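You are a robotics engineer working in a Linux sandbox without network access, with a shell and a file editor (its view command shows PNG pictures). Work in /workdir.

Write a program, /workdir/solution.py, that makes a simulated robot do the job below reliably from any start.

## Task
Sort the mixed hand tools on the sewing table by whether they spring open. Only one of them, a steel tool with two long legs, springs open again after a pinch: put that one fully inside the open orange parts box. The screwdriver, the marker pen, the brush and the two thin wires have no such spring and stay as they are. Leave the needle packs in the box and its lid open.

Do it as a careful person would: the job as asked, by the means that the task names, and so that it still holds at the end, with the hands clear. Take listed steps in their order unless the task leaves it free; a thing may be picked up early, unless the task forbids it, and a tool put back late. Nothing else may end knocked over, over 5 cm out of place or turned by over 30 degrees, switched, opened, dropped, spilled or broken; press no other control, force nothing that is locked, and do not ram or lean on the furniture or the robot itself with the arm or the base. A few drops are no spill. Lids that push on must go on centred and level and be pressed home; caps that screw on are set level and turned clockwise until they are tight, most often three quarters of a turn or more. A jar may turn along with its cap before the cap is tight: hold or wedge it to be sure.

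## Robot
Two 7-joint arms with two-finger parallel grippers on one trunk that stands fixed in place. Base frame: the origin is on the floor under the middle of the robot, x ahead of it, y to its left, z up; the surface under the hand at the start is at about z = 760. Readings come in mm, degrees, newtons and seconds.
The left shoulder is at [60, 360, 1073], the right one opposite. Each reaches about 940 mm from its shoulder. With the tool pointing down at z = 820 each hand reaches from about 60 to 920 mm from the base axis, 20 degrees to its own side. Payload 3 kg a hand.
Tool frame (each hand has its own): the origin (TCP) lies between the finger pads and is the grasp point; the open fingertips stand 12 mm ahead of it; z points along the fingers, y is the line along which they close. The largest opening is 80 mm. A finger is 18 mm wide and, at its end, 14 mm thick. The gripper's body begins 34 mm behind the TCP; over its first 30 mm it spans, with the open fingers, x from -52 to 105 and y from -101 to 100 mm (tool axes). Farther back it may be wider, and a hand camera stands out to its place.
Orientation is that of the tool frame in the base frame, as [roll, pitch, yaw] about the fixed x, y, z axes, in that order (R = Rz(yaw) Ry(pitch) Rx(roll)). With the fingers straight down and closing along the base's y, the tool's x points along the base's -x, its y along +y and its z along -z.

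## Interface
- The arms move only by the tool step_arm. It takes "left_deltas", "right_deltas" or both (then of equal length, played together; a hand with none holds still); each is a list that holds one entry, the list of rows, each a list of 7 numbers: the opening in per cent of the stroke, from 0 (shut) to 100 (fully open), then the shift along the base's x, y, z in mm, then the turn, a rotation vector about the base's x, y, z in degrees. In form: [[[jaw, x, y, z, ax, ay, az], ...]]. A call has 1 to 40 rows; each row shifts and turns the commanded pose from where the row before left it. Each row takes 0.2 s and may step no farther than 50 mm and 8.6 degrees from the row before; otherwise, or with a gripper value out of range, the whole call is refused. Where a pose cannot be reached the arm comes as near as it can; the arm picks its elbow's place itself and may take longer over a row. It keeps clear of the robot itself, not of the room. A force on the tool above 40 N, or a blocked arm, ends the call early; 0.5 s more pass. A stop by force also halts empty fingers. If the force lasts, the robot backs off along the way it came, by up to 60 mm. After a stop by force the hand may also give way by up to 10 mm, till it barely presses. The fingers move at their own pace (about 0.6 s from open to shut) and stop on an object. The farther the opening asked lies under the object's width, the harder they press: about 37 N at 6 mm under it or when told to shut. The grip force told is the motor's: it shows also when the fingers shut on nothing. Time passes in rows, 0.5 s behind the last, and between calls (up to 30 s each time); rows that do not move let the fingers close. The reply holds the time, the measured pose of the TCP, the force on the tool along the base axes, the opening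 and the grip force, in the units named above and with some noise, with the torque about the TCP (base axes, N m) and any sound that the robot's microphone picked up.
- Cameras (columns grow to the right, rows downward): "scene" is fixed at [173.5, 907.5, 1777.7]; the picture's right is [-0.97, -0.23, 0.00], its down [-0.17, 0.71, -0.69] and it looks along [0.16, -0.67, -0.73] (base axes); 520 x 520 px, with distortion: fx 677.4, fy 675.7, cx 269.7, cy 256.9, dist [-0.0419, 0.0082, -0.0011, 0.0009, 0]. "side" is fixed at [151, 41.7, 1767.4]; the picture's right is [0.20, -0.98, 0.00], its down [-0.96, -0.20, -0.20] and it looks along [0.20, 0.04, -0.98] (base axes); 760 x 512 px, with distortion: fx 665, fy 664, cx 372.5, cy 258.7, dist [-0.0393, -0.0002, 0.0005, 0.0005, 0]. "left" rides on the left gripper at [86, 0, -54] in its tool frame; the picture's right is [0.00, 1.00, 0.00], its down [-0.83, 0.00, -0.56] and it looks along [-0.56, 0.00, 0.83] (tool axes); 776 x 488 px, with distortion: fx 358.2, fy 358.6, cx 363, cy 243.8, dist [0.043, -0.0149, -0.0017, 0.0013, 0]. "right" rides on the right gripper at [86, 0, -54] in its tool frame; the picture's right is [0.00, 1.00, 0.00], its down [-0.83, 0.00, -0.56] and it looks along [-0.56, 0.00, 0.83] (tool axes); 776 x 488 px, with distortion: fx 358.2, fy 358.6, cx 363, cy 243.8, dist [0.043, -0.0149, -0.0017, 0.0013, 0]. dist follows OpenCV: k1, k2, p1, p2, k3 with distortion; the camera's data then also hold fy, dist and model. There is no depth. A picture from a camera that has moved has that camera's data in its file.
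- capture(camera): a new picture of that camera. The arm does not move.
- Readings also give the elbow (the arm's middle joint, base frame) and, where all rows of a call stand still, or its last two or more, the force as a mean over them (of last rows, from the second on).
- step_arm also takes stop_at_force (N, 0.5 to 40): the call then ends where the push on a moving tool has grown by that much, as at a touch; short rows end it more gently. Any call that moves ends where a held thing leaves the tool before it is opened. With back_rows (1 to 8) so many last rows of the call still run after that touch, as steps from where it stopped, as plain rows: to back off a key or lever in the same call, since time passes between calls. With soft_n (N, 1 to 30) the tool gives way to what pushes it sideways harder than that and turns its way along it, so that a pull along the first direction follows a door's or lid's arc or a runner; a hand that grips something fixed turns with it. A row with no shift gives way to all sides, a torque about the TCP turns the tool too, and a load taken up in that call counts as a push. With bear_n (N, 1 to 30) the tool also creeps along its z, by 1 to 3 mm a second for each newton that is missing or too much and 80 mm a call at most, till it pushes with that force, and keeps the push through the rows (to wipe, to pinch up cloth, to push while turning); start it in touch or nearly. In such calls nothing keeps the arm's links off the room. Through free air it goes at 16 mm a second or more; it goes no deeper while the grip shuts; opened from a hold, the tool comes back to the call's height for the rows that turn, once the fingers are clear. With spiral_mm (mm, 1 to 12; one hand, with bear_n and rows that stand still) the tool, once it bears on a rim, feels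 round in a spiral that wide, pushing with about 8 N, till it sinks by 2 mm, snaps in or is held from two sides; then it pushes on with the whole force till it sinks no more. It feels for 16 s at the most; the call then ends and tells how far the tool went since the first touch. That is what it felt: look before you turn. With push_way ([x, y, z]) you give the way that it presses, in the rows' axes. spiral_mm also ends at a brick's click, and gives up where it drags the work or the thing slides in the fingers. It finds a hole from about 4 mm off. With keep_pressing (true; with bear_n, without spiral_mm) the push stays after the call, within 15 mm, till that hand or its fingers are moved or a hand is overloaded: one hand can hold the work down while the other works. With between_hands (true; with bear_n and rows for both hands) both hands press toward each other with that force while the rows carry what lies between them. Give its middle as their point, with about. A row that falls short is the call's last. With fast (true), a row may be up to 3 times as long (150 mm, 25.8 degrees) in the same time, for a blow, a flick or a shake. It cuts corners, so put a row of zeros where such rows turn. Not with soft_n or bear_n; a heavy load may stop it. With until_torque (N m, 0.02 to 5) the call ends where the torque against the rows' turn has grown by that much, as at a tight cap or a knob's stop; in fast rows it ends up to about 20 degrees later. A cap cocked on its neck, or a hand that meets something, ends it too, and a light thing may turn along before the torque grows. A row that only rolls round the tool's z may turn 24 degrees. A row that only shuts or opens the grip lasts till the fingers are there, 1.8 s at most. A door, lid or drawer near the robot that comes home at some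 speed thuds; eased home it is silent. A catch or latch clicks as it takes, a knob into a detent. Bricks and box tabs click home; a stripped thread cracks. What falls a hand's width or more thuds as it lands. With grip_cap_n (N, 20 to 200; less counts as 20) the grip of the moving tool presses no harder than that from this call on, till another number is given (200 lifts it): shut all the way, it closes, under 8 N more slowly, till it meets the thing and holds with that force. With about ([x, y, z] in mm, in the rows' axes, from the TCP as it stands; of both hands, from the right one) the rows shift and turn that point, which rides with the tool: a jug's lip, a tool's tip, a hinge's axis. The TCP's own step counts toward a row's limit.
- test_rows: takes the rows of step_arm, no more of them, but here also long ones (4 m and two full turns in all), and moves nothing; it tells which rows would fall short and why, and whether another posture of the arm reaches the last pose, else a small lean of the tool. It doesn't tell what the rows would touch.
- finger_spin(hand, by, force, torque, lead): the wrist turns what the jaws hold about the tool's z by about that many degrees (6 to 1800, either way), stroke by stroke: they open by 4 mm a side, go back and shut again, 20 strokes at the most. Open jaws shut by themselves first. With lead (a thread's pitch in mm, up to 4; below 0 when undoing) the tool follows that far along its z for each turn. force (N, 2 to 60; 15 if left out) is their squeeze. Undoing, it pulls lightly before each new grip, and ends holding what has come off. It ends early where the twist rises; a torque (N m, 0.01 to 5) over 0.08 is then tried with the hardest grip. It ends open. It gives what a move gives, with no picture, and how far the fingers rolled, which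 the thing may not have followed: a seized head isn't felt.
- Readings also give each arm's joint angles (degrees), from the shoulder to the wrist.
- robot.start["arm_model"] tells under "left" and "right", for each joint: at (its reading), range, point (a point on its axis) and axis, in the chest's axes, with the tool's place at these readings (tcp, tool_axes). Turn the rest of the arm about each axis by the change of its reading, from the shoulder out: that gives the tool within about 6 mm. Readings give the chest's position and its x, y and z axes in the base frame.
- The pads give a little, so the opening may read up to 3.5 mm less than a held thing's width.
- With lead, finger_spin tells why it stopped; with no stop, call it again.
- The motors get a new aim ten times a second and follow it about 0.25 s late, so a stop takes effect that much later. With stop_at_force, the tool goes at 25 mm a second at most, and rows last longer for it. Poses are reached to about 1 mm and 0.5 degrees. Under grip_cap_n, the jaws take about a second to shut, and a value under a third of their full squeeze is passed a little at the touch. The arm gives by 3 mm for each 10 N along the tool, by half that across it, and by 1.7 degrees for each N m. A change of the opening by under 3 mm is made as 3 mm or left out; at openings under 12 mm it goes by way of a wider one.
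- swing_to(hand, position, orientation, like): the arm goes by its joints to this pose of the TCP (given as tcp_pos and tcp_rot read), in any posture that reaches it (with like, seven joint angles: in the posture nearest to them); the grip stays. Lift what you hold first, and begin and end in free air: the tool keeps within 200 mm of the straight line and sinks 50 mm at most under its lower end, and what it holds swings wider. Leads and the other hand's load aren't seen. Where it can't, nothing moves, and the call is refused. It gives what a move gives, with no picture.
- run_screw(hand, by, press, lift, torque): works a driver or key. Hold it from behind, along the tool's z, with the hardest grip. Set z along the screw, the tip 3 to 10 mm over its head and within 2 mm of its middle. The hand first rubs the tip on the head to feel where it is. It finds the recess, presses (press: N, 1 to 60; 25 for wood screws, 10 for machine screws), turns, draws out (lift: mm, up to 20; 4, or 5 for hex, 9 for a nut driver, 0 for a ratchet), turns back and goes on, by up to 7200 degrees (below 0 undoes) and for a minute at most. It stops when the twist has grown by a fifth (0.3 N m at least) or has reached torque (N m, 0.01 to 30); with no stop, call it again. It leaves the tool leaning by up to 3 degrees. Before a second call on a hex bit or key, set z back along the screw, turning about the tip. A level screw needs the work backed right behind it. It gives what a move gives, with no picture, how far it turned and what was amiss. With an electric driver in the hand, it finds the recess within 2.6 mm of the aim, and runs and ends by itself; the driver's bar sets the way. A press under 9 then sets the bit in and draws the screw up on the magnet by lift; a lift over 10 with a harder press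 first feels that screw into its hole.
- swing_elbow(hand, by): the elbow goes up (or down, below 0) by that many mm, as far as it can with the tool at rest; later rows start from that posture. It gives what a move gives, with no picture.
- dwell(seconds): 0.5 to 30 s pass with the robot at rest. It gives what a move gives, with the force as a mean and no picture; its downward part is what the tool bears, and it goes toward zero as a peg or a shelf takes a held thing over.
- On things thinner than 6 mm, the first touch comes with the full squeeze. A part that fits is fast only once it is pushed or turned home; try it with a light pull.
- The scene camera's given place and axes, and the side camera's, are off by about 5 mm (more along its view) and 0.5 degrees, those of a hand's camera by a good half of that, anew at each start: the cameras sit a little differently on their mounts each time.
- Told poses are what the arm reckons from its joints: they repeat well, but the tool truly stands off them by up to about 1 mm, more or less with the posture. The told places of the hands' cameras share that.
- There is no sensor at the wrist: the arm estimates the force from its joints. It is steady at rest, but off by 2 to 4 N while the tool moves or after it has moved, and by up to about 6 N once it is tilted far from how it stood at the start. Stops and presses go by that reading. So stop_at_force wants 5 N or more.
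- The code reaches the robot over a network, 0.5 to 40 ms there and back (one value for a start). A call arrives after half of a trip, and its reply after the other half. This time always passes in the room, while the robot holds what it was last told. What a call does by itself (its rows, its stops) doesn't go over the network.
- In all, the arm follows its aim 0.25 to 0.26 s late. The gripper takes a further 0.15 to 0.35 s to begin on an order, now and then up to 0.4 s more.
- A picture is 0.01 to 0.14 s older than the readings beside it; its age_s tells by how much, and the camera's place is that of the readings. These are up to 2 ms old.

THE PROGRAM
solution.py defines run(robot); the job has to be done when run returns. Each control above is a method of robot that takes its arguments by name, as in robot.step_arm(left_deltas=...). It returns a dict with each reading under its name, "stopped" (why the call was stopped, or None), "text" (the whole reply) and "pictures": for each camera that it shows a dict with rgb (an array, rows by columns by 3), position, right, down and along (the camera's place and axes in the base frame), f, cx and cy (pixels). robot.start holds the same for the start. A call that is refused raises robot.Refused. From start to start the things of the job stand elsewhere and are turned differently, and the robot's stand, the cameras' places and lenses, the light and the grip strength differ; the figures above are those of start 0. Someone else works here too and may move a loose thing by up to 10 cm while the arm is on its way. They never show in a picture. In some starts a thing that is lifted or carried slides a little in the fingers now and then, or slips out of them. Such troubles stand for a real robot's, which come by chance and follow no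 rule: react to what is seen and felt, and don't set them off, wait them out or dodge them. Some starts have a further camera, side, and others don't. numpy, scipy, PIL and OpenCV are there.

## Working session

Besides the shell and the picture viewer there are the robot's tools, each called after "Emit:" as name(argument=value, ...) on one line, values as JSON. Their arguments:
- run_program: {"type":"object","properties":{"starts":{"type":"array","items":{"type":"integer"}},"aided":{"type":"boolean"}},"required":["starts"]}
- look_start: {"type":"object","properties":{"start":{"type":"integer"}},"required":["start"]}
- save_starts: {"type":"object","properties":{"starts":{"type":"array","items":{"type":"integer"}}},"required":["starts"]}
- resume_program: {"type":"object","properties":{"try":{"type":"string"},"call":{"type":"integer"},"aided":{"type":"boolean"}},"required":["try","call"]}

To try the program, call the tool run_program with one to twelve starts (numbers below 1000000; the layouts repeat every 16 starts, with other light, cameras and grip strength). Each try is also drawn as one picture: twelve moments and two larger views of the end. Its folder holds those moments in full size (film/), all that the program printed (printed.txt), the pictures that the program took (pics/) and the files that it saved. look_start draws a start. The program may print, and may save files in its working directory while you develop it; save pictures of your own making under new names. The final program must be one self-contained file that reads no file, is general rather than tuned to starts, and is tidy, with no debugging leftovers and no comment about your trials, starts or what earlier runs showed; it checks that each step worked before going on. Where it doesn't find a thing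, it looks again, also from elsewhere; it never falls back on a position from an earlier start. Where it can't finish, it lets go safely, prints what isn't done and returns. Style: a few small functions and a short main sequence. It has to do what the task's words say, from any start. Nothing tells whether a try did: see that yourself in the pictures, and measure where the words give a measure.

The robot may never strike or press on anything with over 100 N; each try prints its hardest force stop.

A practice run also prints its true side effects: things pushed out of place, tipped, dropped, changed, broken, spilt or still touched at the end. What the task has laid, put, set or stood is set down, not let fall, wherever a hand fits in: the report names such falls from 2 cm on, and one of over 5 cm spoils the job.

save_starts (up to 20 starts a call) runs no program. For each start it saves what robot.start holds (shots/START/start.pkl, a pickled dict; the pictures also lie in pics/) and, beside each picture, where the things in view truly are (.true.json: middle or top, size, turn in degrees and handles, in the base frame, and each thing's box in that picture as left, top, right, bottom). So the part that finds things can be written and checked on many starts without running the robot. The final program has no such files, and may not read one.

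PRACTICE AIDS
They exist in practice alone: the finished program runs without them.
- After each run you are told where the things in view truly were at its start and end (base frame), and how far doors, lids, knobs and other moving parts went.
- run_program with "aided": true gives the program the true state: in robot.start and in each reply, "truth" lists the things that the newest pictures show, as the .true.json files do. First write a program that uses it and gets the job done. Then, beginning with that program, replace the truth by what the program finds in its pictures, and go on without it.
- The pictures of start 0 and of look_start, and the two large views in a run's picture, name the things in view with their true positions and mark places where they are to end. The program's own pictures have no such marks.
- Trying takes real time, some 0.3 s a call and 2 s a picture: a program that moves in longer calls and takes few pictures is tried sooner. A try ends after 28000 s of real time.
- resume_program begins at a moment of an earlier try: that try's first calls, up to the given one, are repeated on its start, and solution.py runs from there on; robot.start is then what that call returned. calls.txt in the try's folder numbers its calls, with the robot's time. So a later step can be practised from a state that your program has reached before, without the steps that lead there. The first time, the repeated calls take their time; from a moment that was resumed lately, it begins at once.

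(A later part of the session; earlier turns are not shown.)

```bash
cd /workdir; ls -R runs/002_start0 | head -60; cut -c1-700 runs/002_start0/printed.txt | head -70; cat runs/002_start0/calls.txt | cut -c1-150
```

```text
runs/002_start0:
calls.txt
film
film.png
log.pkl
pics
printed.txt
solution.py

runs/002_start0/film:
00_0s.png
01_0s.png
02_7s.png
03_7s.png
04_7s.png
05_17s.png
06_17s.png
07_23s.png
08_23s.png
09_23s.png
10_27s.png
11_27s.png

runs/002_start0/pics:
000_left.json
000_left.png
000_right.json
000_right.png
000_scene.json
000_scene.png
000_side.json
000_side.png
002_right.json
002_right.png
008_left.json
008_left.png
010_left.json
010_left.png
012_left.json
012_left.png
015_left.json
015_left.png
019_right.json
019_right.png
021_right.json
021_right.png
023_right.json
023_right.png
025_right.json
025_right.png
right [ 450 -130 1100] [449.5, -129.9, 1100.1] [-180.0, 0.0, -180.0] None [] [16.7, -18.2, 12.8, 133.3, 4.4, 64.4, 27.0] 79.9
time: 2.2
left_tcp_pos: [527.8, 273.4, 1104.3]
left_tcp_rot: [-180.0, 0.0, 179.9]
left_ft_force: [0.7, 0.6, 0.0]
left_mean force: [0.79, 0.3, -0.05]
left_torque: [-0.11, 0.17, 0.11]
left_grip_width: 79.9
left_grasp_force: 0.2
left_joint angles: [5.3, -13.8, 4.9, 128.8, 1.2, 64.9, 9.4]
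left_elbow: [64.1, 353.1, 1399.0]
right_tcp_pos: [449.5, -129.9, 1100.1]
right_tcp_rot: [-180.0, 0.0, -180.0]
right_ft_force: [0.5, -0.5, -0.1]
right_mean force: [0.24, -0.22, 0.07]
right_torque: [0.34, 0.24, -0.04]
right_grip_width: 79.9
right_grasp_force: 0.0
right_joint angles: [16.7, -18.2, 12.8, 133.3, 4.4, 64.4, 27.0]
right_elbow: [33.9, -349.1, 1398.1]
right joints allow a turn about the tool's z of: [130.0, -290.0]
chest position: [-0.3, -0.1, 1073.1]
chest axes: [[1.0, 0.0, 0.0001], [0.0, 1.0, 0.0], [-0.0001, 0.0, 1.0]]
{'stopped': <class 'NoneType'>, 'text': <class 'str'>, 'time': <class 'float'>, 'left_tcp_pos': <class 'list'>, 'left_tcp_rot': <class 'list'>, 'left_ft_force': <class 'list'>, 'left_mean force': <class 'list'>, 'left_torque': <class 'list'>, 'left_grip_width': <class 'float'>, 'left_grasp_force': <class 'float'>, 'left_joint angles': <class 'list'>, 'left_elbow': <class 'list'>, 'right_tcp_pos': <class 'list'>, 'right_tcp_rot': <class 'list'>, 'right_ft_force': <class 'list'>, 'right_mean force': <class 'list'>, 'right_torque': <class 'list'>, 'right_grip_width': <class 'float'>, 'right_grasp_force': <class 'float'>, 'right_joint angles': <class 'list'>, 'right_elbow': <class 'list'>, "righ
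taken
['stopped', 'text', 'taken', 'truth', 'pictures']
{'stopped': None, 'text': 'right hand would fall short: row 1 (row 1: the arm is stretched; short by 518.0 mm and 0.0 degrees; no clear posture reaches the last pose from here)', 'right hand would fall short': 'row 1 (row 1: the arm is stretched; short by 518.0 mm and 0.0 degrees; no clear posture reaches the last pose from here)', 'truth': [{'name': 'tweezers', 'centre': [409.0, -123.0, 764.0], 'size': [137.0, 7.0, 8.0], 'yaw': -83.0, 'tilt': 0, 'foot_top_z': [760.0, 768.0]}, {'name': 'parts box', 'centre': [468.0, 230.0, 796.0], 'size': [205.0, 145.0, 72.0], 'yaw': 59.0, 'tilt': 0, 'foot_top_z': [760.0, 832.0]}, {'name': 'parts box lid', 'centre': [379.0, 284.0, 901.0], 'handles': [[379.0,
{'stopped': None, 'text': 'every row is in reach', 'every row is in reach': '', 'truth': [{'name': 'tweezers', 'centre': [409.0, -123.0, 764.0], 'size': [137.0, 7.0, 8.0], 'yaw': -83.0, 'tilt': 0, 'foot_top_z': [760.0, 768.0]}, {'name': 'parts box', 'centre': [468.0, 230.0, 796.0], 'size': [205.0, 145.0, 72.0], 'yaw': 59.0, 'tilt': 0, 'foot_top_z': [760.0, 832.0]}, {'name': 'parts box lid', 'centre': [379.0, 284.0, 901.0], 'handles': [[379.0, 342.0, 967.0]], 'moves': 'turns', 'axis': [-0.52, -0.86, 0.0], 'pivot': [406.0, 267.0, 833.0], 'now': 115.0, 'shut_open': [0.0, 115.0]}, {'name': 'marker pen', 'centre': [450.0, -150.0, 769.0], 'size': [135.0, 20.0, 18.0], 'yaw': -90.0, 'tilt': 0, 'foot
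right [ 480 -130 1100] [480.6, -130.4, 1100.1] [-180.0, 0.1, 179.9] None [] [15.6, -13.3, 12.3, 128.7, 3.1, 64.3, 26.2] 11.5
left [ 480  190 1080] [480.1, 190.8, 1079.8] [-180.0, 50.1, 90.2] None [] [36.0, -20.5, -27.7, 144.4, 50.3, 56.5, -110.8] 79.9
right [ 480 -130 1100] [480.6, -130.8, 1099.6] [179.9, 0.0, -135.1] None [] [19.8, -13.1, 8.2, 128.7, 2.2, 64.3, -18.0] 11.5
right [ 480 -130 1100] [479.9, -129.8, 1100.7] [179.9, 0.0, -89.7] None [] [24.1, -13.0, 4.3, 128.6, 1.2, 64.5, -62.5] 11.5
right [ 480 -130 1100] [479.5, -129.7, 1100.3] [-179.6, -0.2, 88.9] None [] [109.9, -43.8, -66.9, 125.8, -40.1, 78.3, -208.7] 11.5
left [ 500  330 1150] [499.3, 329.5, 1149.6] [-180.0, 0.0, 179.9] None [] [-0.7, -21.4, 4.1, 129.5, 1.6, 71.9, 2.5] 79.9
right [ 409. -123.  964.] [409.0, -123.4, 964.2] [179.9, 0.2, 97.0] None [] [112.9, -52.9, -76.5, 145.0, -57.5, 67.3, -201.4] 31.5
right [ 409. -123.  884.] [409.2, -123.0, 884.2] [-179.9, -0.2, 97.0] None [] [120.3, -51.4, -91.6, 146.4, -67.1, 57.6, -197.6] 31.5
right [ 409. -123.  824.] [408.5, -123.3, 823.5] [179.8, -0.1, 97.0] None [] [128.5, -51.9, -104.4, 145.2, -76.1, 51.7, -193.1] 31.5
right [ 409. -123.  794.] [409.9, -123.1, 793.9] [-179.7, 0.0, 97.0] None [] [132.6, -53.9, -110.2, 143.4, -80.1, 50.3, -191.3] 31.5
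1 2.2 s step_arm
2 2.2 s capture
3 2.3 s test_rows
4 2.3 s test_rows
5 3.5 s step_arm
6 7.0 s step_arm
7 7.0 s capture
8 9.2 s step_arm
9 9.2 s capture
10 11.4 s step_arm
11 11.4 s capture
12 17.1 s step_arm
13 17.2 s capture
14 20.7 s step_arm
15 22.6 s step_arm
16 22.7 s capture
17 24.2 s step_arm
18 24.3 s capture
19 25.6 s step_arm
20 25.6 s capture
21 26.8 s step_arm
22 26.8 s capture
```

View /workdir/runs/002_start0/film.png

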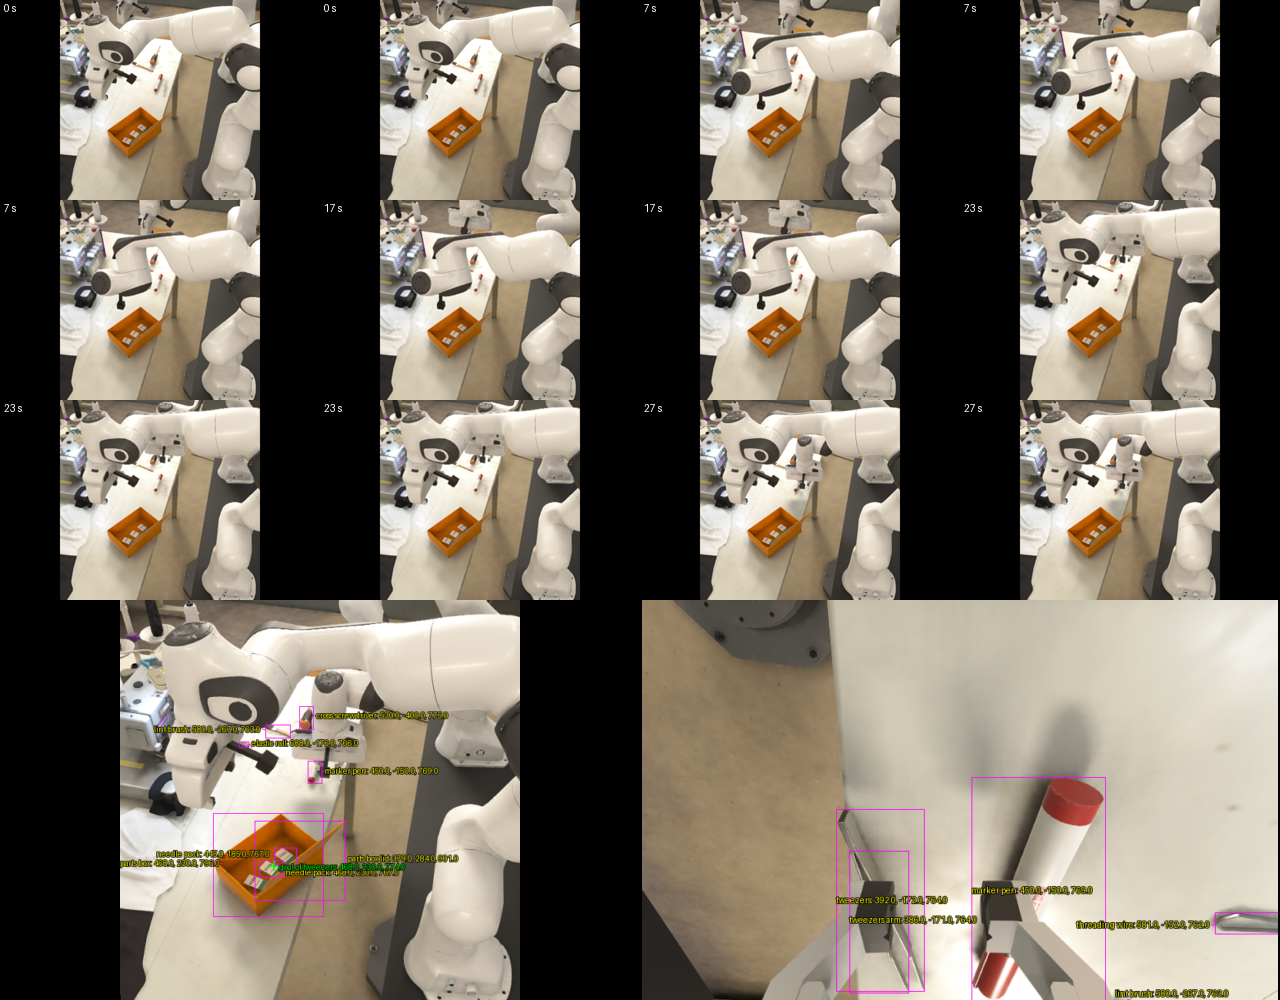

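```bash
cd /workdir; python3 - <<'E'
import cv2, numpy as np
P='runs/002_start0/pics/'
a=[cv2.imread(P+n+'.png') for n in ['002_right','019_right','021_right','023_right']]
cv2.imwrite('v/a.jpg',np.vstack([np.hstack(a[:2]),np.hstack(a[2:])]),[1,92])
a=[cv2.imread(P+n+'.png') for n in ['008_left','010_left','012_left','015_left']]
cv2.imwrite('v/b.jpg',np.vstack([np.hstack(a[:2]),np.hstack(a[2:])]),[1,92])
E
```

```text
(no output)
```

View /workdir/v/a.jpg

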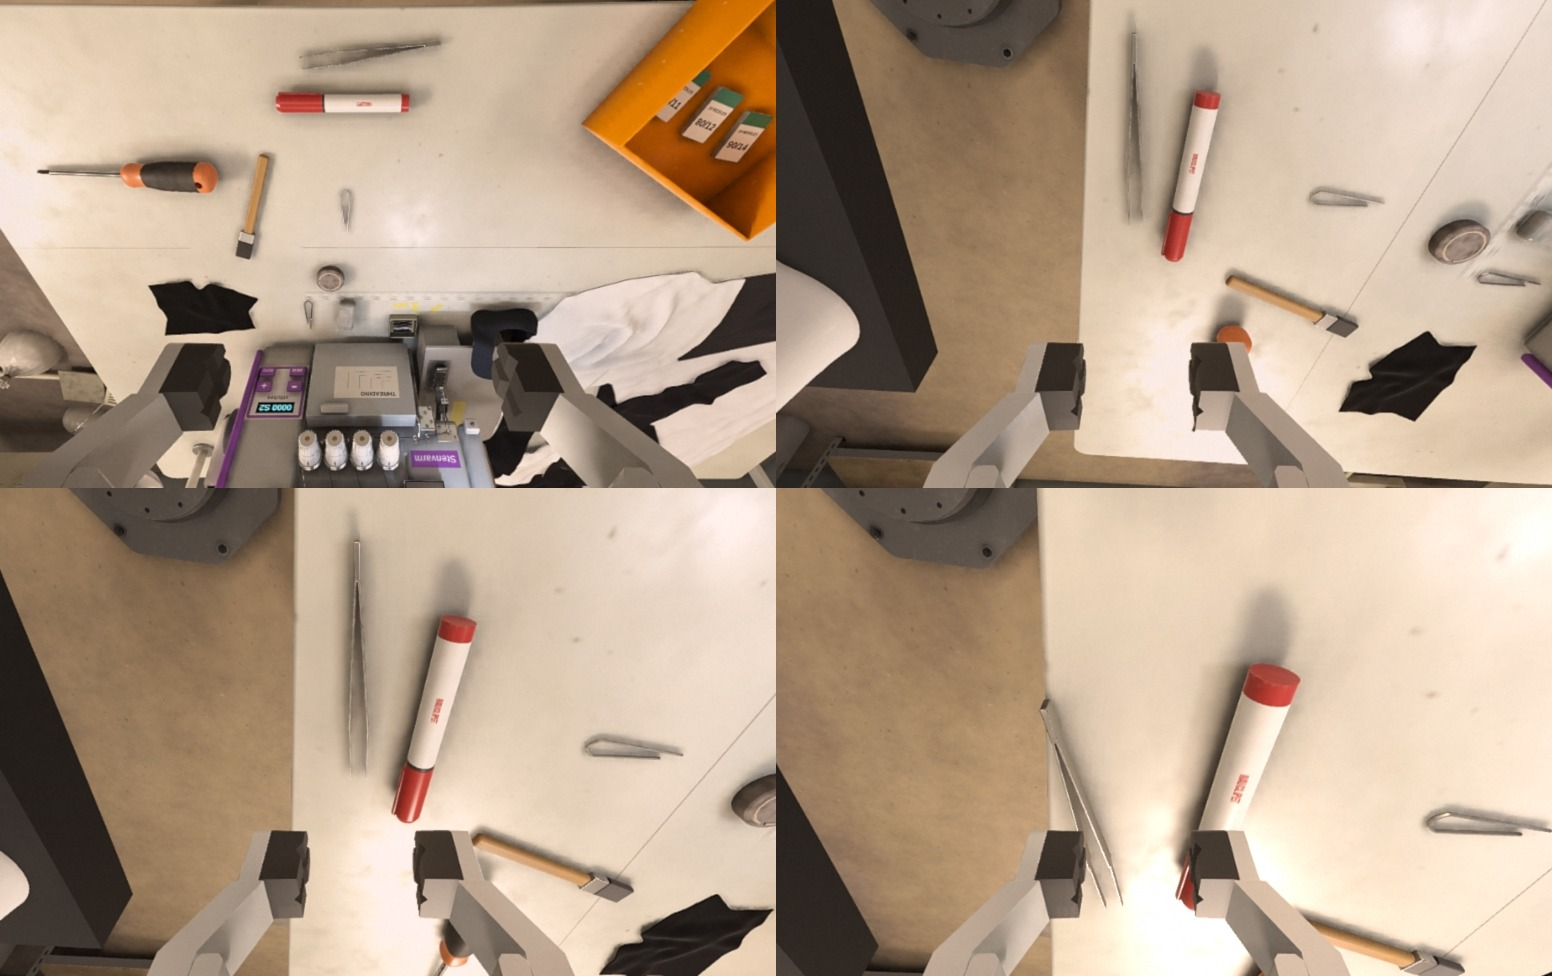

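View /workdir/v/b.jpg

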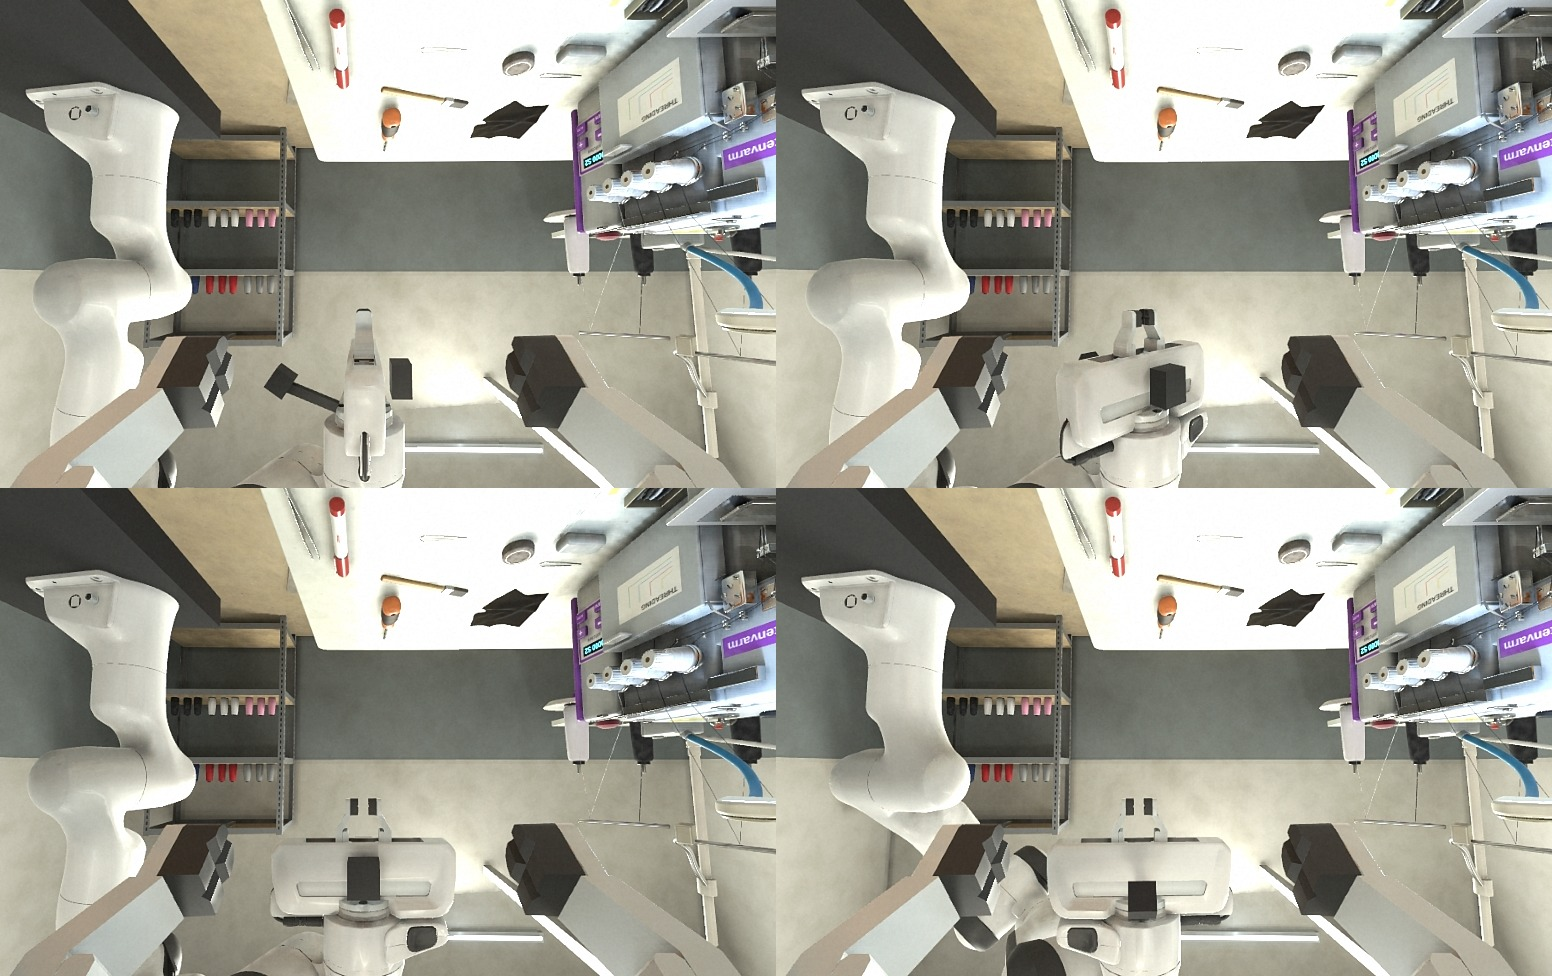

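```bash
cd /workdir; cat > util.py <<'E'
import numpy as np, cv2, pickle
from scipy.spatial.transform import Rotation as Rot
def project(pic,P):
    d=np.asarray(P,float)-pic['position']
    z=np.maximum(d@pic['along'],1e-3); x=d@pic['right']/z; y=d@pic['down']/z
    k1,k2,p1,p2,k3=pic.get('dist',np.zeros(5)); r=x*x+y*y
    g=1+r*(k1+r*(k2+r*k3))
    u=x*g+2*p1*x*y+p2*(r+2*x*x); v=y*g+p1*(r+2*y*y)+2*p2*x*y
    return np.stack([pic['cx']+pic['f']*u,pic['cy']+pic.get('fy',pic['f'])*v],-1)
def pose(r,h): return np.array(r[h+'_tcp_pos']), Rot.from_euler('xyz',r[h+'_tcp_rot'],degrees=True).as_matrix()
E
python3 - <<'E'
from util import *
log=pickle.load(open('runs/002_start0/log.pkl','rb'))
outs=[]
for tag,c,pic,r in log:
    if tag in('hand0','hand90','hand-90'):
        p,R=pose(r,'right')
        ax=0 if tag=='hand0' else 1
        s=2.5
        a,z=np.meshgrid(np.arange(-120,120,1/s),np.arange(-170,25,1/s))
        P=p+a[...,None]*R[:,ax]+z[...,None]*R[:,2]
        uv=project(pic,P).astype(np.float32)
        im=cv2.remap(pic['rgb'][...,::-1].copy(),uv[...,0],uv[...,1],cv2.INTER_CUBIC)
        for v in range(-120,120,20):
            x=int((v+120)*s); cv2.line(im,(x,0),(x,8),(0,0,255)); cv2.putText(im,str(v),(x-10,20),0,.35,(0,0,255))
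            for w in range(-160,25,20): cv2.circle(im,(x,int((w+170)*s)),1,(0,0,255),-1)
        for v in range(-160,25,20):
            y=int((v+170)*s); cv2.putText(im,str(v),(2,y+4),0,.35,(255,0,0))
        outs.append(im)
        print(tag,R.T@(pic['position']-p))
cv2.imwrite('v/a.png',np.hstack(outs))
E
```

```text
hand0 [  1.71768249 416.89779423  51.59708067]
hand90 [-417.39794356   -1.57695384   52.3973275 ]
hand-90 [416.73107005  -8.03117362  53.61236338]
```

View /workdir/v/a.png

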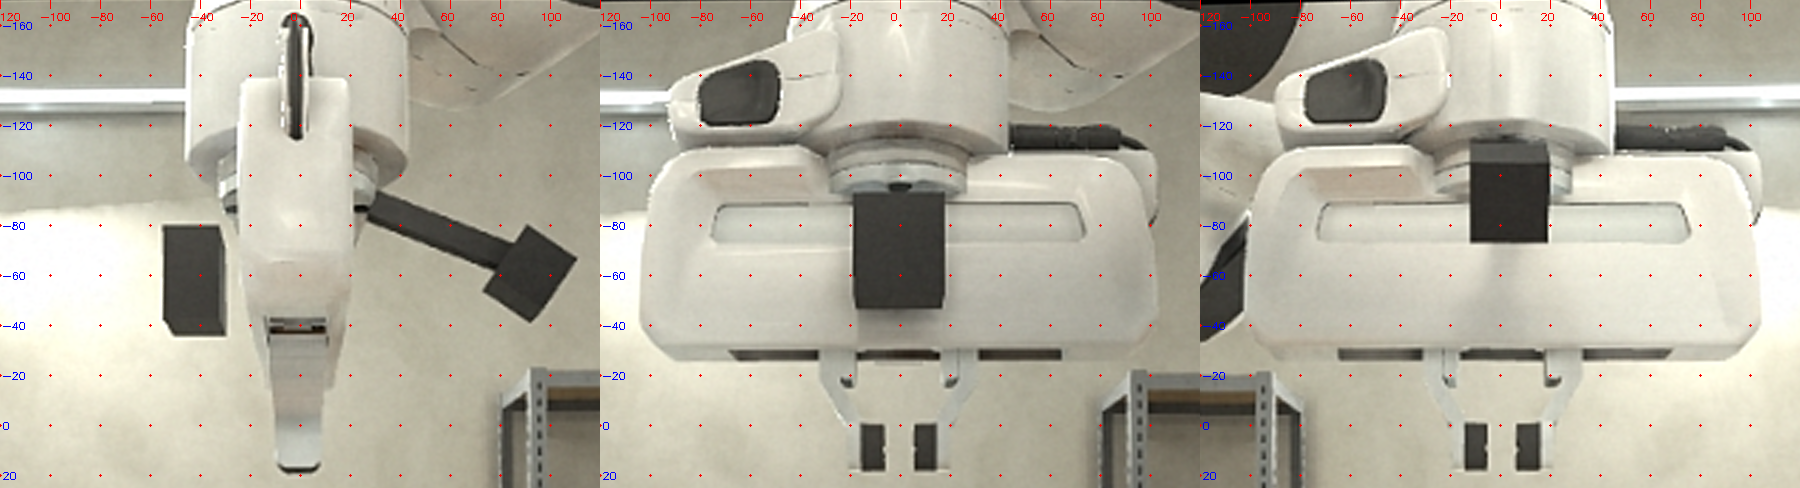

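```bash
cd /workdir; cat > exp_head.py <<'E'
import numpy as np, pickle, time
from scipy.spatial.transform import Rotation as Rot
DOWN=np.diag([-1.,1,-1])
def pose(r,h): return np.array(r[h+'_tcp_pos']), Rot.from_euler('xyz',r[h+'_tcp_rot'],degrees=True).as_matrix()
def rz(a): return Rot.from_euler('z',a,degrees=True).as_matrix()
def ry(a): return Rot.from_euler('y',a,degrees=True).as_matrix()
def rx(a): return Rot.from_euler('x',a,degrees=True).as_matrix()
class B:
    def __init__(s,robot): s.robot=robot; s.r=robot.start; s.log=[]; s.truth=robot.start.get('truth')
    def move(s,h,p,R,jaw=100,step=35,**kw):
        p0,R0=pose(s.r,h); d=np.array(p)-p0; w=Rot.from_matrix(R@R0.T).as_rotvec(degrees=True)
        n=int(max(1,np.ceil(np.linalg.norm(d)/step),np.ceil(np.linalg.norm(w)/8)))
        rows=[[jaw,*(d/n),*(w/n)]]*n+[[jaw,0,0,0,0,0,0]]*2
        s.r=s.robot.step_arm(**{h+'_deltas':[[list(map(float,x)) for x in rows]]},**kw)
        print(h,np.round(p),s.r[h+'_tcp_pos'],s.r[h+'_tcp_rot'],s.r['stopped'],s.r[h+'_ft_force'],'w',s.r[h+'_grip_width'],s.r[h+'_grasp_force'],s.r['time'])
        return s.r
    def jaw(s,h,j,**kw):
        s.r=s.robot.step_arm(**{h+'_deltas':[[[j,0,0,0,0,0,0]]*3]},**kw)
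        print('jaw',j,s.r[h+'_grip_width'],s.r[h+'_grasp_force'],s.r[h+'_ft_force'],s.r['stopped'],s.r['time'])
    def cap(s,c,tag=''):
        r=s.robot.capture(camera=c); p=dict(r['pictures'][c]); s.truth=r.get('truth'); s.log.append((tag,c,p,{k:v for k,v in s.r.items() if k!='pictures'},s.truth))
        return r
    def tw(s,n='tweezers'):
        t=[t for t in s.truth if t['name']==n]
        return t[0] if t else None
E
cat exp_head.py > solution.py; cat >> solution.py <<'E'
def run(robot):
    b=B(robot); h='right'
    tw=b.tw()
    b.jaw(h,0); b.cap(h,'empty')
    for s,pitch in [(15,12),(15,12),(35,14),(68,15),(100,-14)]:
        c=np.array(tw['centre']); yaw=tw['yaw']; u=rz(yaw)@[1,0,0]; v=rz(yaw)@[0,1,0]
        g=c+(s-68.5)*u-2*v; g[2]=772
        R=rz(yaw+180)@DOWN@ry(pitch)
        print('z axis along u',R[:,2]@u,'x along u',R[:,0]@u)
        b.move(h,g+[0,0,60],R,jaw=30); b.cap(h,'hover')
        t2=b.tw(); print(t2)
        if np.linalg.norm(np.array(t2['centre'])-c)>5: tw=t2; continue
        b.move(h,g+[0,0,12],R,jaw=30)
        b.move(h,g+[0,0,-5],R,jaw=30,step=3,stop_at_force=6)
        p,_=pose(b.r,h)
        b.move(h,p+[0,0,1],R,jaw=30); b.cap(h,'astride')
        b.jaw(h,0)
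        p,_=pose(b.r,h)
        b.move(h,p+[0,0,60],rz(yaw+180)@DOWN,jaw=0); b.cap(h,f'held{s}'); print(b.tw(),b.tw('tweezers arm'))
        b.move(h,p+[0,0,8],R,jaw=0); b.move(h,p,R,jaw=0)
        b.jaw(h,30)
        b.move(h,p+[0,0,60],R,jaw=30); b.cap(h,'after'); tw=b.tw(); print(tw)
    pickle.dump(b.log,open('log.pkl','wb'))
E
```

```text
(no output)
```

Emit:
run_program(starts=[13], aided=true)

```text
start 13: the program ran to its end; ended at 60 s after 60 calls; force stops 0; side effects: none; picture: runs/003_start13/film.png
truly, at the start (base frame, mm): tweezers middle [574.0, -117.0, 764.0], turned -176.0 degrees; parts box middle [507.0, 139.0, 796.0], turned 118.0 degrees; lamp head middle [802.0, -122.0, 1086.0], turned to 0.0 degrees (shut -50.0, open 50.0); upper looper tension knob middle [808.0, -263.0, 937.0], turned to 0.0 degrees (shut -120.0, open 120.0); right needle tension knob middle [808.0, -231.0, 937.0], turned to 0.0 degrees (shut -120.0, open 120.0); lower looper tension knob middle [808.0, -295.0, 937.0], turned to 0.0 degrees (shut -120.0, open 120.0); left needle tension knob middle [808.0, -199.0, 937.0], turned to 0.0 degrees (shut -120.0, open 120.0); threading wire middle [581.0, -252.0, 762.0], turned -90.0 degrees; marker pen middle [450.0, -250.0, 769.0], turned -90.0 degrees; parts box lid middle [415.0, 90.0, 901.0], turned to 115.0 degrees (shut 0.0, open 115.0); lint brush middle [580.0, -367.0, 763.0], turned -20.0 degrees; tweezers arm middle [575.0, -111.0, 764.0], turned to -0.0 degrees (shut 0.0, open 4.0); needle pack middle [481.0, 181.0, 767.0], turned 138.0 degrees; elastic roll middle [688.0, -276.0, 766.0], turned -90.0 degrees; needle magnet middle [854.0, -365.0, 988.0], turned -70.0 degrees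; needle pack middle [507.0, 139.0, 767.0], turned 130.0 degrees
truly, at the end (base frame, mm): tweezers middle [641.0, -114.0, 764.0], turned -171.0 degrees; parts box middle [507.0, 139.0, 796.0], turned 118.0 degrees; tweezers arm middle [642.0, -108.0, 764.0], turned to -0.0 degrees (shut 0.0, open 4.0); threading wire middle [581.0, -252.0, 762.0], turned -90.0 degrees; cloth trimming middle [772.0, -168.0, 766.0]; elastic roll middle [688.0, -276.0, 766.0], turned -90.0 degrees; cloth trimming middle [780.0, -168.0, 766.0]; trimmings tray middle [784.0, -168.0, 766.0], turned -90.0 degrees; cloth trimming middle [788.0, -168.0, 766.0]; collar middle [783.0, -19.0, 802.0], its own corners [[768.0, 7.0, 761.0], [751.0, -64.0, 771.0], [818.0, -66.0, 826.0], [838.0, 24.0, 763.0]], 67% lying open; cloth trimming middle [796.0, -168.0, 766.0]; taped pin magnet middle [758.0, -255.0, 768.0], turned -96.0 degrees; marker pen middle [450.0, -250.0, 769.0], turned -90.0 degrees; needle bar middle [841.0, -116.0, 876.0], slid to 0.0 (shut 0.0, open 20.0); needle pack middle [533.0, 96.0, 767.0], turned 122.0 degrees; left needle tension knob middle [808.0, -199.0, 937.0], turned to 0.0 degrees (shut -120.0, open 120.0)
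truly, parts that move: lamp head turns from -50 (shut) to 50 (open) degrees: 0 at the start, 0 to 0 on the way, 0 at the end; upper looper tension knob turns from -120 (shut) to 120 (open) degrees: 0 at the start, 0 to 0 on the way, 0 at the end; right needle tension knob turns from -120 (shut) to 120 (open) degrees: 0 at the start, 0 to 0 on the way, 0 at the end; lower looper tension knob turns from -120 (shut) to 120 (open) degrees: 0 at the start, 0 to 0 on the way, 0 at the end; left needle tension knob turns from -120 (shut) to 120 (open) degrees: 0 at the start, 0 to 0 on the way, 0 at the end; parts box lid turns from 0 (shut) to 115 (open) degrees: 115 at the start, 115 to 115 on the way, 115 at the end; tweezers arm turns from 0 (shut) to 4 (open) degrees: -0 at the start, -0 to 4.4 on the way, -0 at the end; lamp neck turns from -25 (shut) to 70 (open) degrees: 0 at the start, 0 to 0 on the way, 0 at the end
: 15, 'foot_top_z': [803.0, 846.0]} {'name': 'tweezers arm', 'centre': [645.0, -110.0, 825.0], 'moves': 'turns', 'axis': [-0.26, -0.04, 0.97], 'pivot': [697.0, -103.0, 838.0], 'now': 4.4, 'shut_open': [0.0, 4.0]}
right [ 641. -112.  783.] [641.2, -111.9, 783.3] [-180.0, -14.8, -170.8] None [-0.3, -0.2, 1.3] w 3.6 36.8 41.5
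right [ 641. -112.  775.] [641.4, -111.6, 775.3] [-180.0, -14.8, -170.8] None [1.0, 0.9, 3.2] w 3.6 36.4 42.6
jaw 30 23.4 0.1 [0.9, 0.9, 1.5] None 44.0
right [ 641. -112.  835.] [641.1, -111.8, 834.9] [180.0, -15.0, -171.3] None [0.7, -0.1, 1.4] w 23.4 0.2 45.3
{'name': 'tweezers', 'centre': [641.0, -114.0, 764.0], 'size': [137.0, 7.0, 8.0], 'yaw': -171.0, 'tilt': 0, 'foot_top_z': [760.0, 768.0]}
z axis along u -0.24192189559966773 x along u 0.9702957262759967
right [ 610. -117.  832.] [609.7, -117.5, 832.0] [-179.7, 13.8, -171.0] None [1.2, 0.0, 0.1] w 23.4 0.1 47.0
{'name': 'tweezers', 'centre': [641.0, -114.0, 764.0], 'size': [137.0, 7.0, 8.0], 'yaw': -171.0, 'tilt': 0, 'foot_top_z': [760.0, 768.0]}
right [ 610. -117.  784.] [609.4, -116.6, 783.8] [179.7, 13.9, -171.2] None [1.2, 0.6, -1.2] w 23.4 0.1 48.4
right [ 610. -117.  767.] [608.6, -116.4, 774.3] [-180.0, 14.0, -171.0] stopped in row 6 (right hand): the force on the tool changed by as much as was asked; the commanded pose now lies on the row's line, as far along as the tool got [1.3, -1.0, -1.0] w 23.4 0.0 50.0
right [ 609. -116.  775.] [609.5, -116.8, 775.2] [-180.0, 14.0, -171.0] None [0.9, -0.5, -1.3] w 23.4 0.0 51.1
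jaw 0 4.5 35.7 [1.0, -0.5, -1.4] None 53.1
right [ 610. -117.  835.] [608.8, -116.4, 834.7] [-179.8, 0.1, -170.8] None [-0.6, 0.1, -0.1] w 4.5 35.7 54.4
{'name': 'tweezers', 'centre': [637.0, -112.0, 816.0], 'size': [137.0, 7.0, 8.0], 'yaw': -174.0, 'tilt': 14, 'foot_top_z': [797.0, 836.0]} {'name': 'tweezers arm', 'centre': [638.0, -111.0, 816.0], 'moves': 'turns', 'axis': [0.23, 0.05, 0.97], 'pivot': [691.0, -104.0, 803.0], 'now': 4.4, 'shut_open': [0.0, 4.0]}
right [ 610. -117.  783.] [610.1, -117.2, 783.7] [179.8, 13.8, -171.0] None [2.3, -0.1, 0.1] w 4.5 36.1 55.8
right [ 610. -117.  775.] [609.5, -116.5, 775.2] [-179.8, 14.1, -170.9] None [1.5, 0.9, 3.7] w 4.5 35.6 56.9
jaw 30 24.3 0.0 [1.2, 0.8, 2.9] None 58.4
right [ 610. -117.  835.] [609.0, -117.2, 835.3] [179.8, 13.9, -171.0] None [1.4, -1.6, -0.2] w 24.3 0.0 59.7
{'name': 'tweezers', 'centre': [641.0, -114.0, 764.0], 'size': [137.0, 7.0, 8.0], 'yaw': -171.0, 'tilt': 0, 'foot_top_z': [760.0, 768.0]}
```

```bash
cd /workdir; cut -c1-220 runs/003_start13/printed.txt | sed -e 's/the force on the tool changed.*got//' -e "s/'size': \[137.0, 7.0, 8.0\], //" | head -58; python3 - <<'E'
from util import *
log=pickle.load(open('runs/003_start13/log.pkl','rb'))
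print([l[0] for l in log])
sel=[l for l in log if l[0].startswith(('empty','held'))]+[l for l in log if l[0]=='astride'][:1]
ims=[l[2]['rgb'][:,130:600,::-1] for l in sel][:6]
while len(ims)<6: ims.append(ims[0]*0)
cv2.imwrite('v/a.jpg',np.vstack([np.hstack(ims[:3]),np.hstack(ims[3:])]),[1,92])
E
```

```text
jaw 0 0.0 28.6 [0.0, 0.0, 0.0] None 2.2
z axis along u 0.20791169081775934 x along u 0.9781476007338057
right [ 627. -111.  832.] [626.7, -111.0, 831.7] [-179.9, -11.8, -176.2] None [0.2, -0.1, -0.3] w 24.0 0.1 4.9
{'name': 'tweezers', 'centre': [640.0, -113.0, 764.0], 'yaw': -172.0, 'tilt': 0, 'foot_top_z': [760.0, 768.0]}
z axis along u 0.20791169081775926 x along u 0.9781476007338055
right [ 693. -104.  832.] [692.9, -104.2, 832.1] [179.9, -12.0, -171.9] None [-0.1, -1.4, 1.0] w 24.0 0.0 6.2
{'name': 'tweezers', 'centre': [640.0, -113.0, 764.0], 'yaw': -172.0, 'tilt': 0, 'foot_top_z': [760.0, 768.0]}
right [ 693. -104.  784.] [692.6, -104.1, 784.2] [179.9, -12.0, -172.0] None [-0.1, -1.0, -0.6] w 24.0 0.0 7.6
right [ 693. -104.  767.] [692.9, -102.9, 773.9] [179.9, -12.0, -172.0] stopped in row 6 (right hand): the force on the tool changed by as much as was asked; the commanded pose now lies on the row's line, as far along as
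right [ 693. -103.  775.] [692.8, -103.2, 775.1] [179.8, -12.0, -172.0] None [-0.4, -0.2, -0.1] w 24.0 0.1 10.4
jaw 0 2.1 36.3 [-1.3, 0.1, -0.2] None 11.9
right [ 693. -103.  835.] [692.6, -103.4, 835.0] [179.8, 0.2, -172.1] None [1.5, 1.6, -0.1] w 2.1 36.2 13.2
{'name': 'tweezers', 'centre': [643.0, -111.0, 813.0], 'yaw': -174.0, 'tilt': 13, 'foot_top_z': [794.0, 832.0]} {'name': 'tweezers arm', 'centre': [645.0, -109.0, 813.0], 'moves': 'turns', 'axi
right [ 693. -103.  783.] [692.7, -102.9, 782.9] [-179.6, -11.9, -172.0] None [-0.2, 0.8, 1.0] w 2.1 36.7 14.6
right [ 693. -103.  775.] [692.8, -102.7, 775.7] [-180.0, -12.1, -171.9] None [0.7, 1.2, 0.2] w 2.1 36.0 15.7
jaw 30 24.0 0.1 [0.5, 0.9, 0.6] None 17.2
right [ 693. -103.  835.] [693.0, -103.4, 835.2] [-180.0, -11.9, -171.9] None [1.2, -0.4, -0.4] w 24.0 0.1 18.5
{'name': 'tweezers', 'centre': [640.0, -113.0, 764.0], 'yaw': -171.0, 'tilt': 0, 'foot_top_z': [760.0, 768.0]}
z axis along u 0.24192189559966773 x along u 0.9702957262759967
right [ 673. -106.  832.] [672.9, -106.0, 831.5] [179.8, -14.1, -171.0] None [0.5, -1.4, 0.2] w 24.0 0.1 19.7
{'name': 'tweezers', 'centre': [640.0, -113.0, 764.0], 'yaw': -171.0, 'tilt': 0, 'foot_top_z': [760.0, 768.0]}
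right [ 673. -106.  784.] [672.1, -105.6, 784.3] [179.8, -14.1, -171.0] None [0.7, -1.5, -0.9] w 24.0 0.0 21.0
right [ 673. -106.  767.] [672.9, -105.8, 774.3] [-179.8, -13.8, -171.1] stopped in row 5 (right hand): the force on the tool changed by as much as was asked; the commanded pose now lies on the row's line, as far along a
right [ 673. -106.  775.] [672.9, -105.9, 775.2] [-179.8, -13.8, -171.1] None [0.2, 1.1, -0.9] w 24.0 0.0 23.7
jaw 0 2.1 36.3 [0.2, 1.2, -0.7] None 25.2
right [ 673. -106.  835.] [673.1, -105.3, 835.3] [-179.6, 0.0, -170.7] None [1.8, 0.5, 0.4] w 2.1 36.1 26.6
{'name': 'tweezers', 'centre': [644.0, -111.0, 817.0], 'yaw': -173.0, 'tilt': 14, 'foot_top_z': [796.0, 837.0]} {'name': 'tweezers arm', 'centre': [646.0, -109.0, 817.0], 'moves': 'turns', 'axi
right [ 673. -106.  783.] [672.3, -106.5, 782.9] [179.9, -13.9, -171.1] None [0.2, 0.0, -0.1] w 2.1 36.0 27.9
right [ 673. -106.  775.] [673.3, -105.8, 775.5] [179.9, -13.9, -171.1] None [-0.4, 0.9, 0.8] w 2.1 36.2 29.0
jaw 30 24.3 0.1 [-0.4, 0.8, 0.9] None 30.7
right [ 673. -106.  835.] [673.3, -106.2, 834.7] [-179.9, -14.1, -171.2] None [-0.3, 0.0, -0.9] w 24.3 0.0 32.0
{'name': 'tweezers', 'centre': [641.0, -114.0, 764.0], 'yaw': -171.0, 'tilt': 0, 'foot_top_z': [760.0, 768.0]}
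z axis along u 0.25881904510252074 x along u 0.9659258262890682
right [ 641. -112.  832.] [641.4, -111.8, 832.7] [180.0, -14.9, -170.6] None [-0.3, 0.3, -1.0] w 24.3 0.0 33.2
{'name': 'tweezers', 'centre': [641.0, -114.0, 764.0], 'yaw': -171.0, 'tilt': 0, 'foot_top_z': [760.0, 768.0]}
right [ 641. -112.  784.] [640.9, -111.7, 783.9] [180.0, -15.1, -171.2] None [0.4, -0.8, 0.7] w 24.3 0.1 34.5
right [ 641. -112.  767.] [641.1, -111.8, 774.2] [180.0, -15.1, -171.1] stopped in row 6 (right hand): the force on the tool changed by as much as was asked; the commanded pose now lies on the row's line, as far along as
right [ 641. -112.  775.] [641.0, -111.8, 775.3] [180.0, -15.1, -171.2] None [0.7, -0.6, 0.0] w 24.3 0.1 37.4
jaw 0 3.6 35.9 [0.8, -0.6, 0.1] None 38.9
right [ 641. -112.  835.] [640.7, -111.9, 835.3] [180.0, -0.1, -170.9] None [0.3, -0.7, 0.6] w 3.6 36.0 40.2
{'name': 'tweezers', 'centre': [643.0, -112.0, 824.0], 'yaw': -173.0, 'tilt': 15, 'foot_top_z': [803.0, 846.0]} {'name': 'tweezers arm', 'centre': [645.0, -110.0, 825.0], 'moves': 'turns', 'axi
right [ 641. -112.  783.] [641.2, -111.9, 783.3] [-180.0, -14.8, -170.8] None [-0.3, -0.2, 1.3] w 3.6 36.8 41.5
right [ 641. -112.  775.] [641.4, -111.6, 775.3] [-180.0, -14.8, -170.8] None [1.0, 0.9, 3.2] w 3.6 36.4 42.6
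jaw 30 23.4 0.1 [0.9, 0.9, 1.5] None 44.0
right [ 641. -112.  835.] [641.1, -111.8, 834.9] [180.0, -15.0, -171.3] None [0.7, -0.1, 1.4] w 23.4 0.2 45.3
{'name': 'tweezers', 'centre': [641.0, -114.0, 764.0], 'yaw': -171.0, 'tilt': 0, 'foot_top_z': [760.0, 768.0]}
z axis along u -0.24192189559966773 x along u 0.9702957262759967
right [ 610. -117.  832.] [609.7, -117.5, 832.0] [-179.7, 13.8, -171.0] None [1.2, 0.0, 0.1] w 23.4 0.1 47.0
{'name': 'tweezers', 'centre': [641.0, -114.0, 764.0], 'yaw': -171.0, 'tilt': 0, 'foot_top_z': [760.0, 768.0]}
right [ 610. -117.  784.] [609.4, -116.6, 783.8] [179.7, 13.9, -171.2] None [1.2, 0.6, -1.2] w 23.4 0.1 48.4
right [ 610. -117.  767.] [608.6, -116.4, 774.3] [-180.0, 14.0, -171.0] stopped in row 6 (right hand): the force on the tool changed by as much as was asked; the commanded pose now lies on the row's line, as far along as
right [ 609. -116.  775.] [609.5, -116.8, 775.2] [-180.0, 14.0, -171.0] None [0.9, -0.5, -1.3] w 23.4 0.0 51.1
jaw 0 4.5 35.7 [1.0, -0.5, -1.4] None 53.1
right [ 610. -117.  835.] [608.8, -116.4, 834.7] [-179.8, 0.1, -170.8] None [-0.6, 0.1, -0.1] w 4.5 35.7 54.4
{'name': 'tweezers', 'centre': [637.0, -112.0, 816.0], 'yaw': -174.0, 'tilt': 14, 'foot_top_z': [797.0, 836.0]} {'name': 'tweezers arm', 'centre': [638.0, -111.0, 816.0], 'moves': 'turns', 'axi
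right [ 610. -117.  783.] [610.1, -117.2, 783.7] [179.8, 13.8, -171.0] None [2.3, -0.1, 0.1] w 4.5 36.1 55.8
right [ 610. -117.  775.] [609.5, -116.5, 775.2] [-179.8, 14.1, -170.9] None [1.5, 0.9, 3.7] w 4.5 35.6 56.9
jaw 30 24.3 0.0 [1.2, 0.8, 2.9] None 58.4
['empty', 'hover', 'hover', 'astride', 'held15', 'after', 'hover', 'astride', 'held35', 'after', 'hover', 'astride', 'held68', 'after', 'hover', 'astride', 'held100', 'after']
```

View /workdir/v/a.jpg

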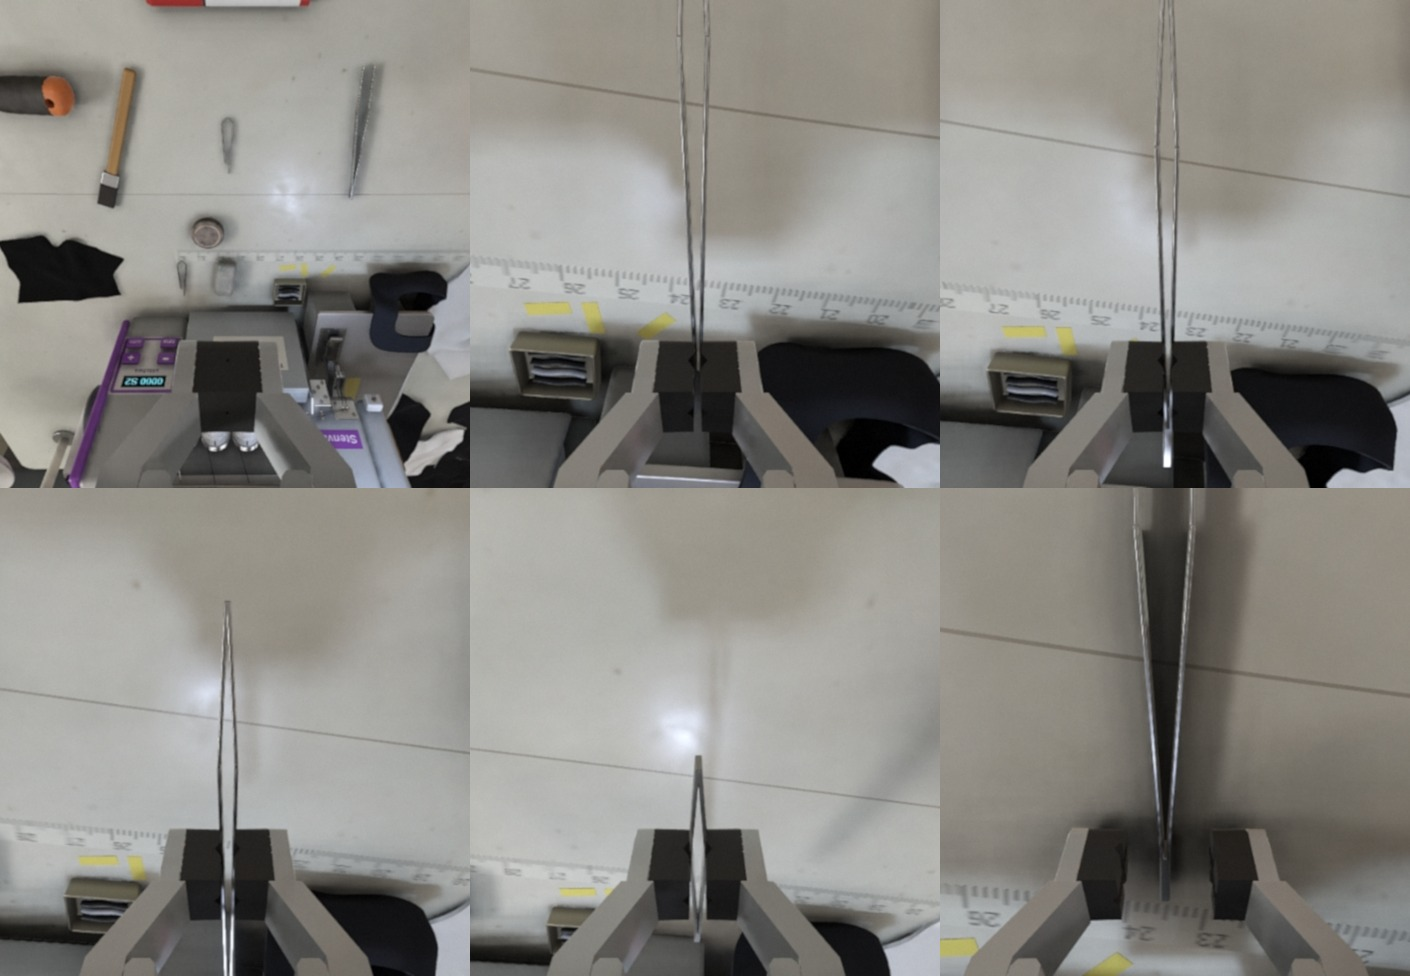

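```bash
cd /workdir; python3 - <<'E'
from util import *
outs=[]
for i,cam,h,crop in [(6,'scene','right',(0,0,300,300)),(6,'scene','left',(220,0,300,300)),(5,'scene','left',(220,0,300,300)),(0,'scene','left',(20,0,300,300)),(14,'scene','right',(0,0,300,300)),(5,'side','right',(0,0,300,300))]:
    s=pickle.load(open(f'shots/{i}/start.pkl','rb')); pic=s['pictures'][cam]
    im=cv2.resize(pic['rgb'][...,::-1],None,fx=1.6,fy=1.6,interpolation=cv2.INTER_CUBIC)
    m=s['arm_model'][h]; c=np.array(s['chest position'])
    W=np.array(m['point'][4])+c; a5=np.array(m['axis'][4]); a6=np.array(m['axis'][5])
    if a5[2]<0: a5=-a5
    lat=a6*(1 if h=='right' else -1)
    for P,r,col in [(W,52,(0,0,255)),(W+lat*80,52,(0,255,0)),(W+a5*100,52,(255,0,0)),(W+a5*100+lat*80,52,(255,255,0))]:
        uv=project(pic,P)*1.6; d=(P-pic['position'])@pic['along']
        cv2.circle(im,tuple(int(x) for x in uv),int(1.6*r*pic['f']/d),col,1)
    x,y,w,hh=[int(1.6*v) for v in crop]; outs.append(im[y:y+hh,x:x+w])
cv2.imwrite('v/a.jpg',np.vstack([np.hstack(outs[:3]),np.hstack(outs[3:])]),[1,90])
E
```

```text
(no output)
```

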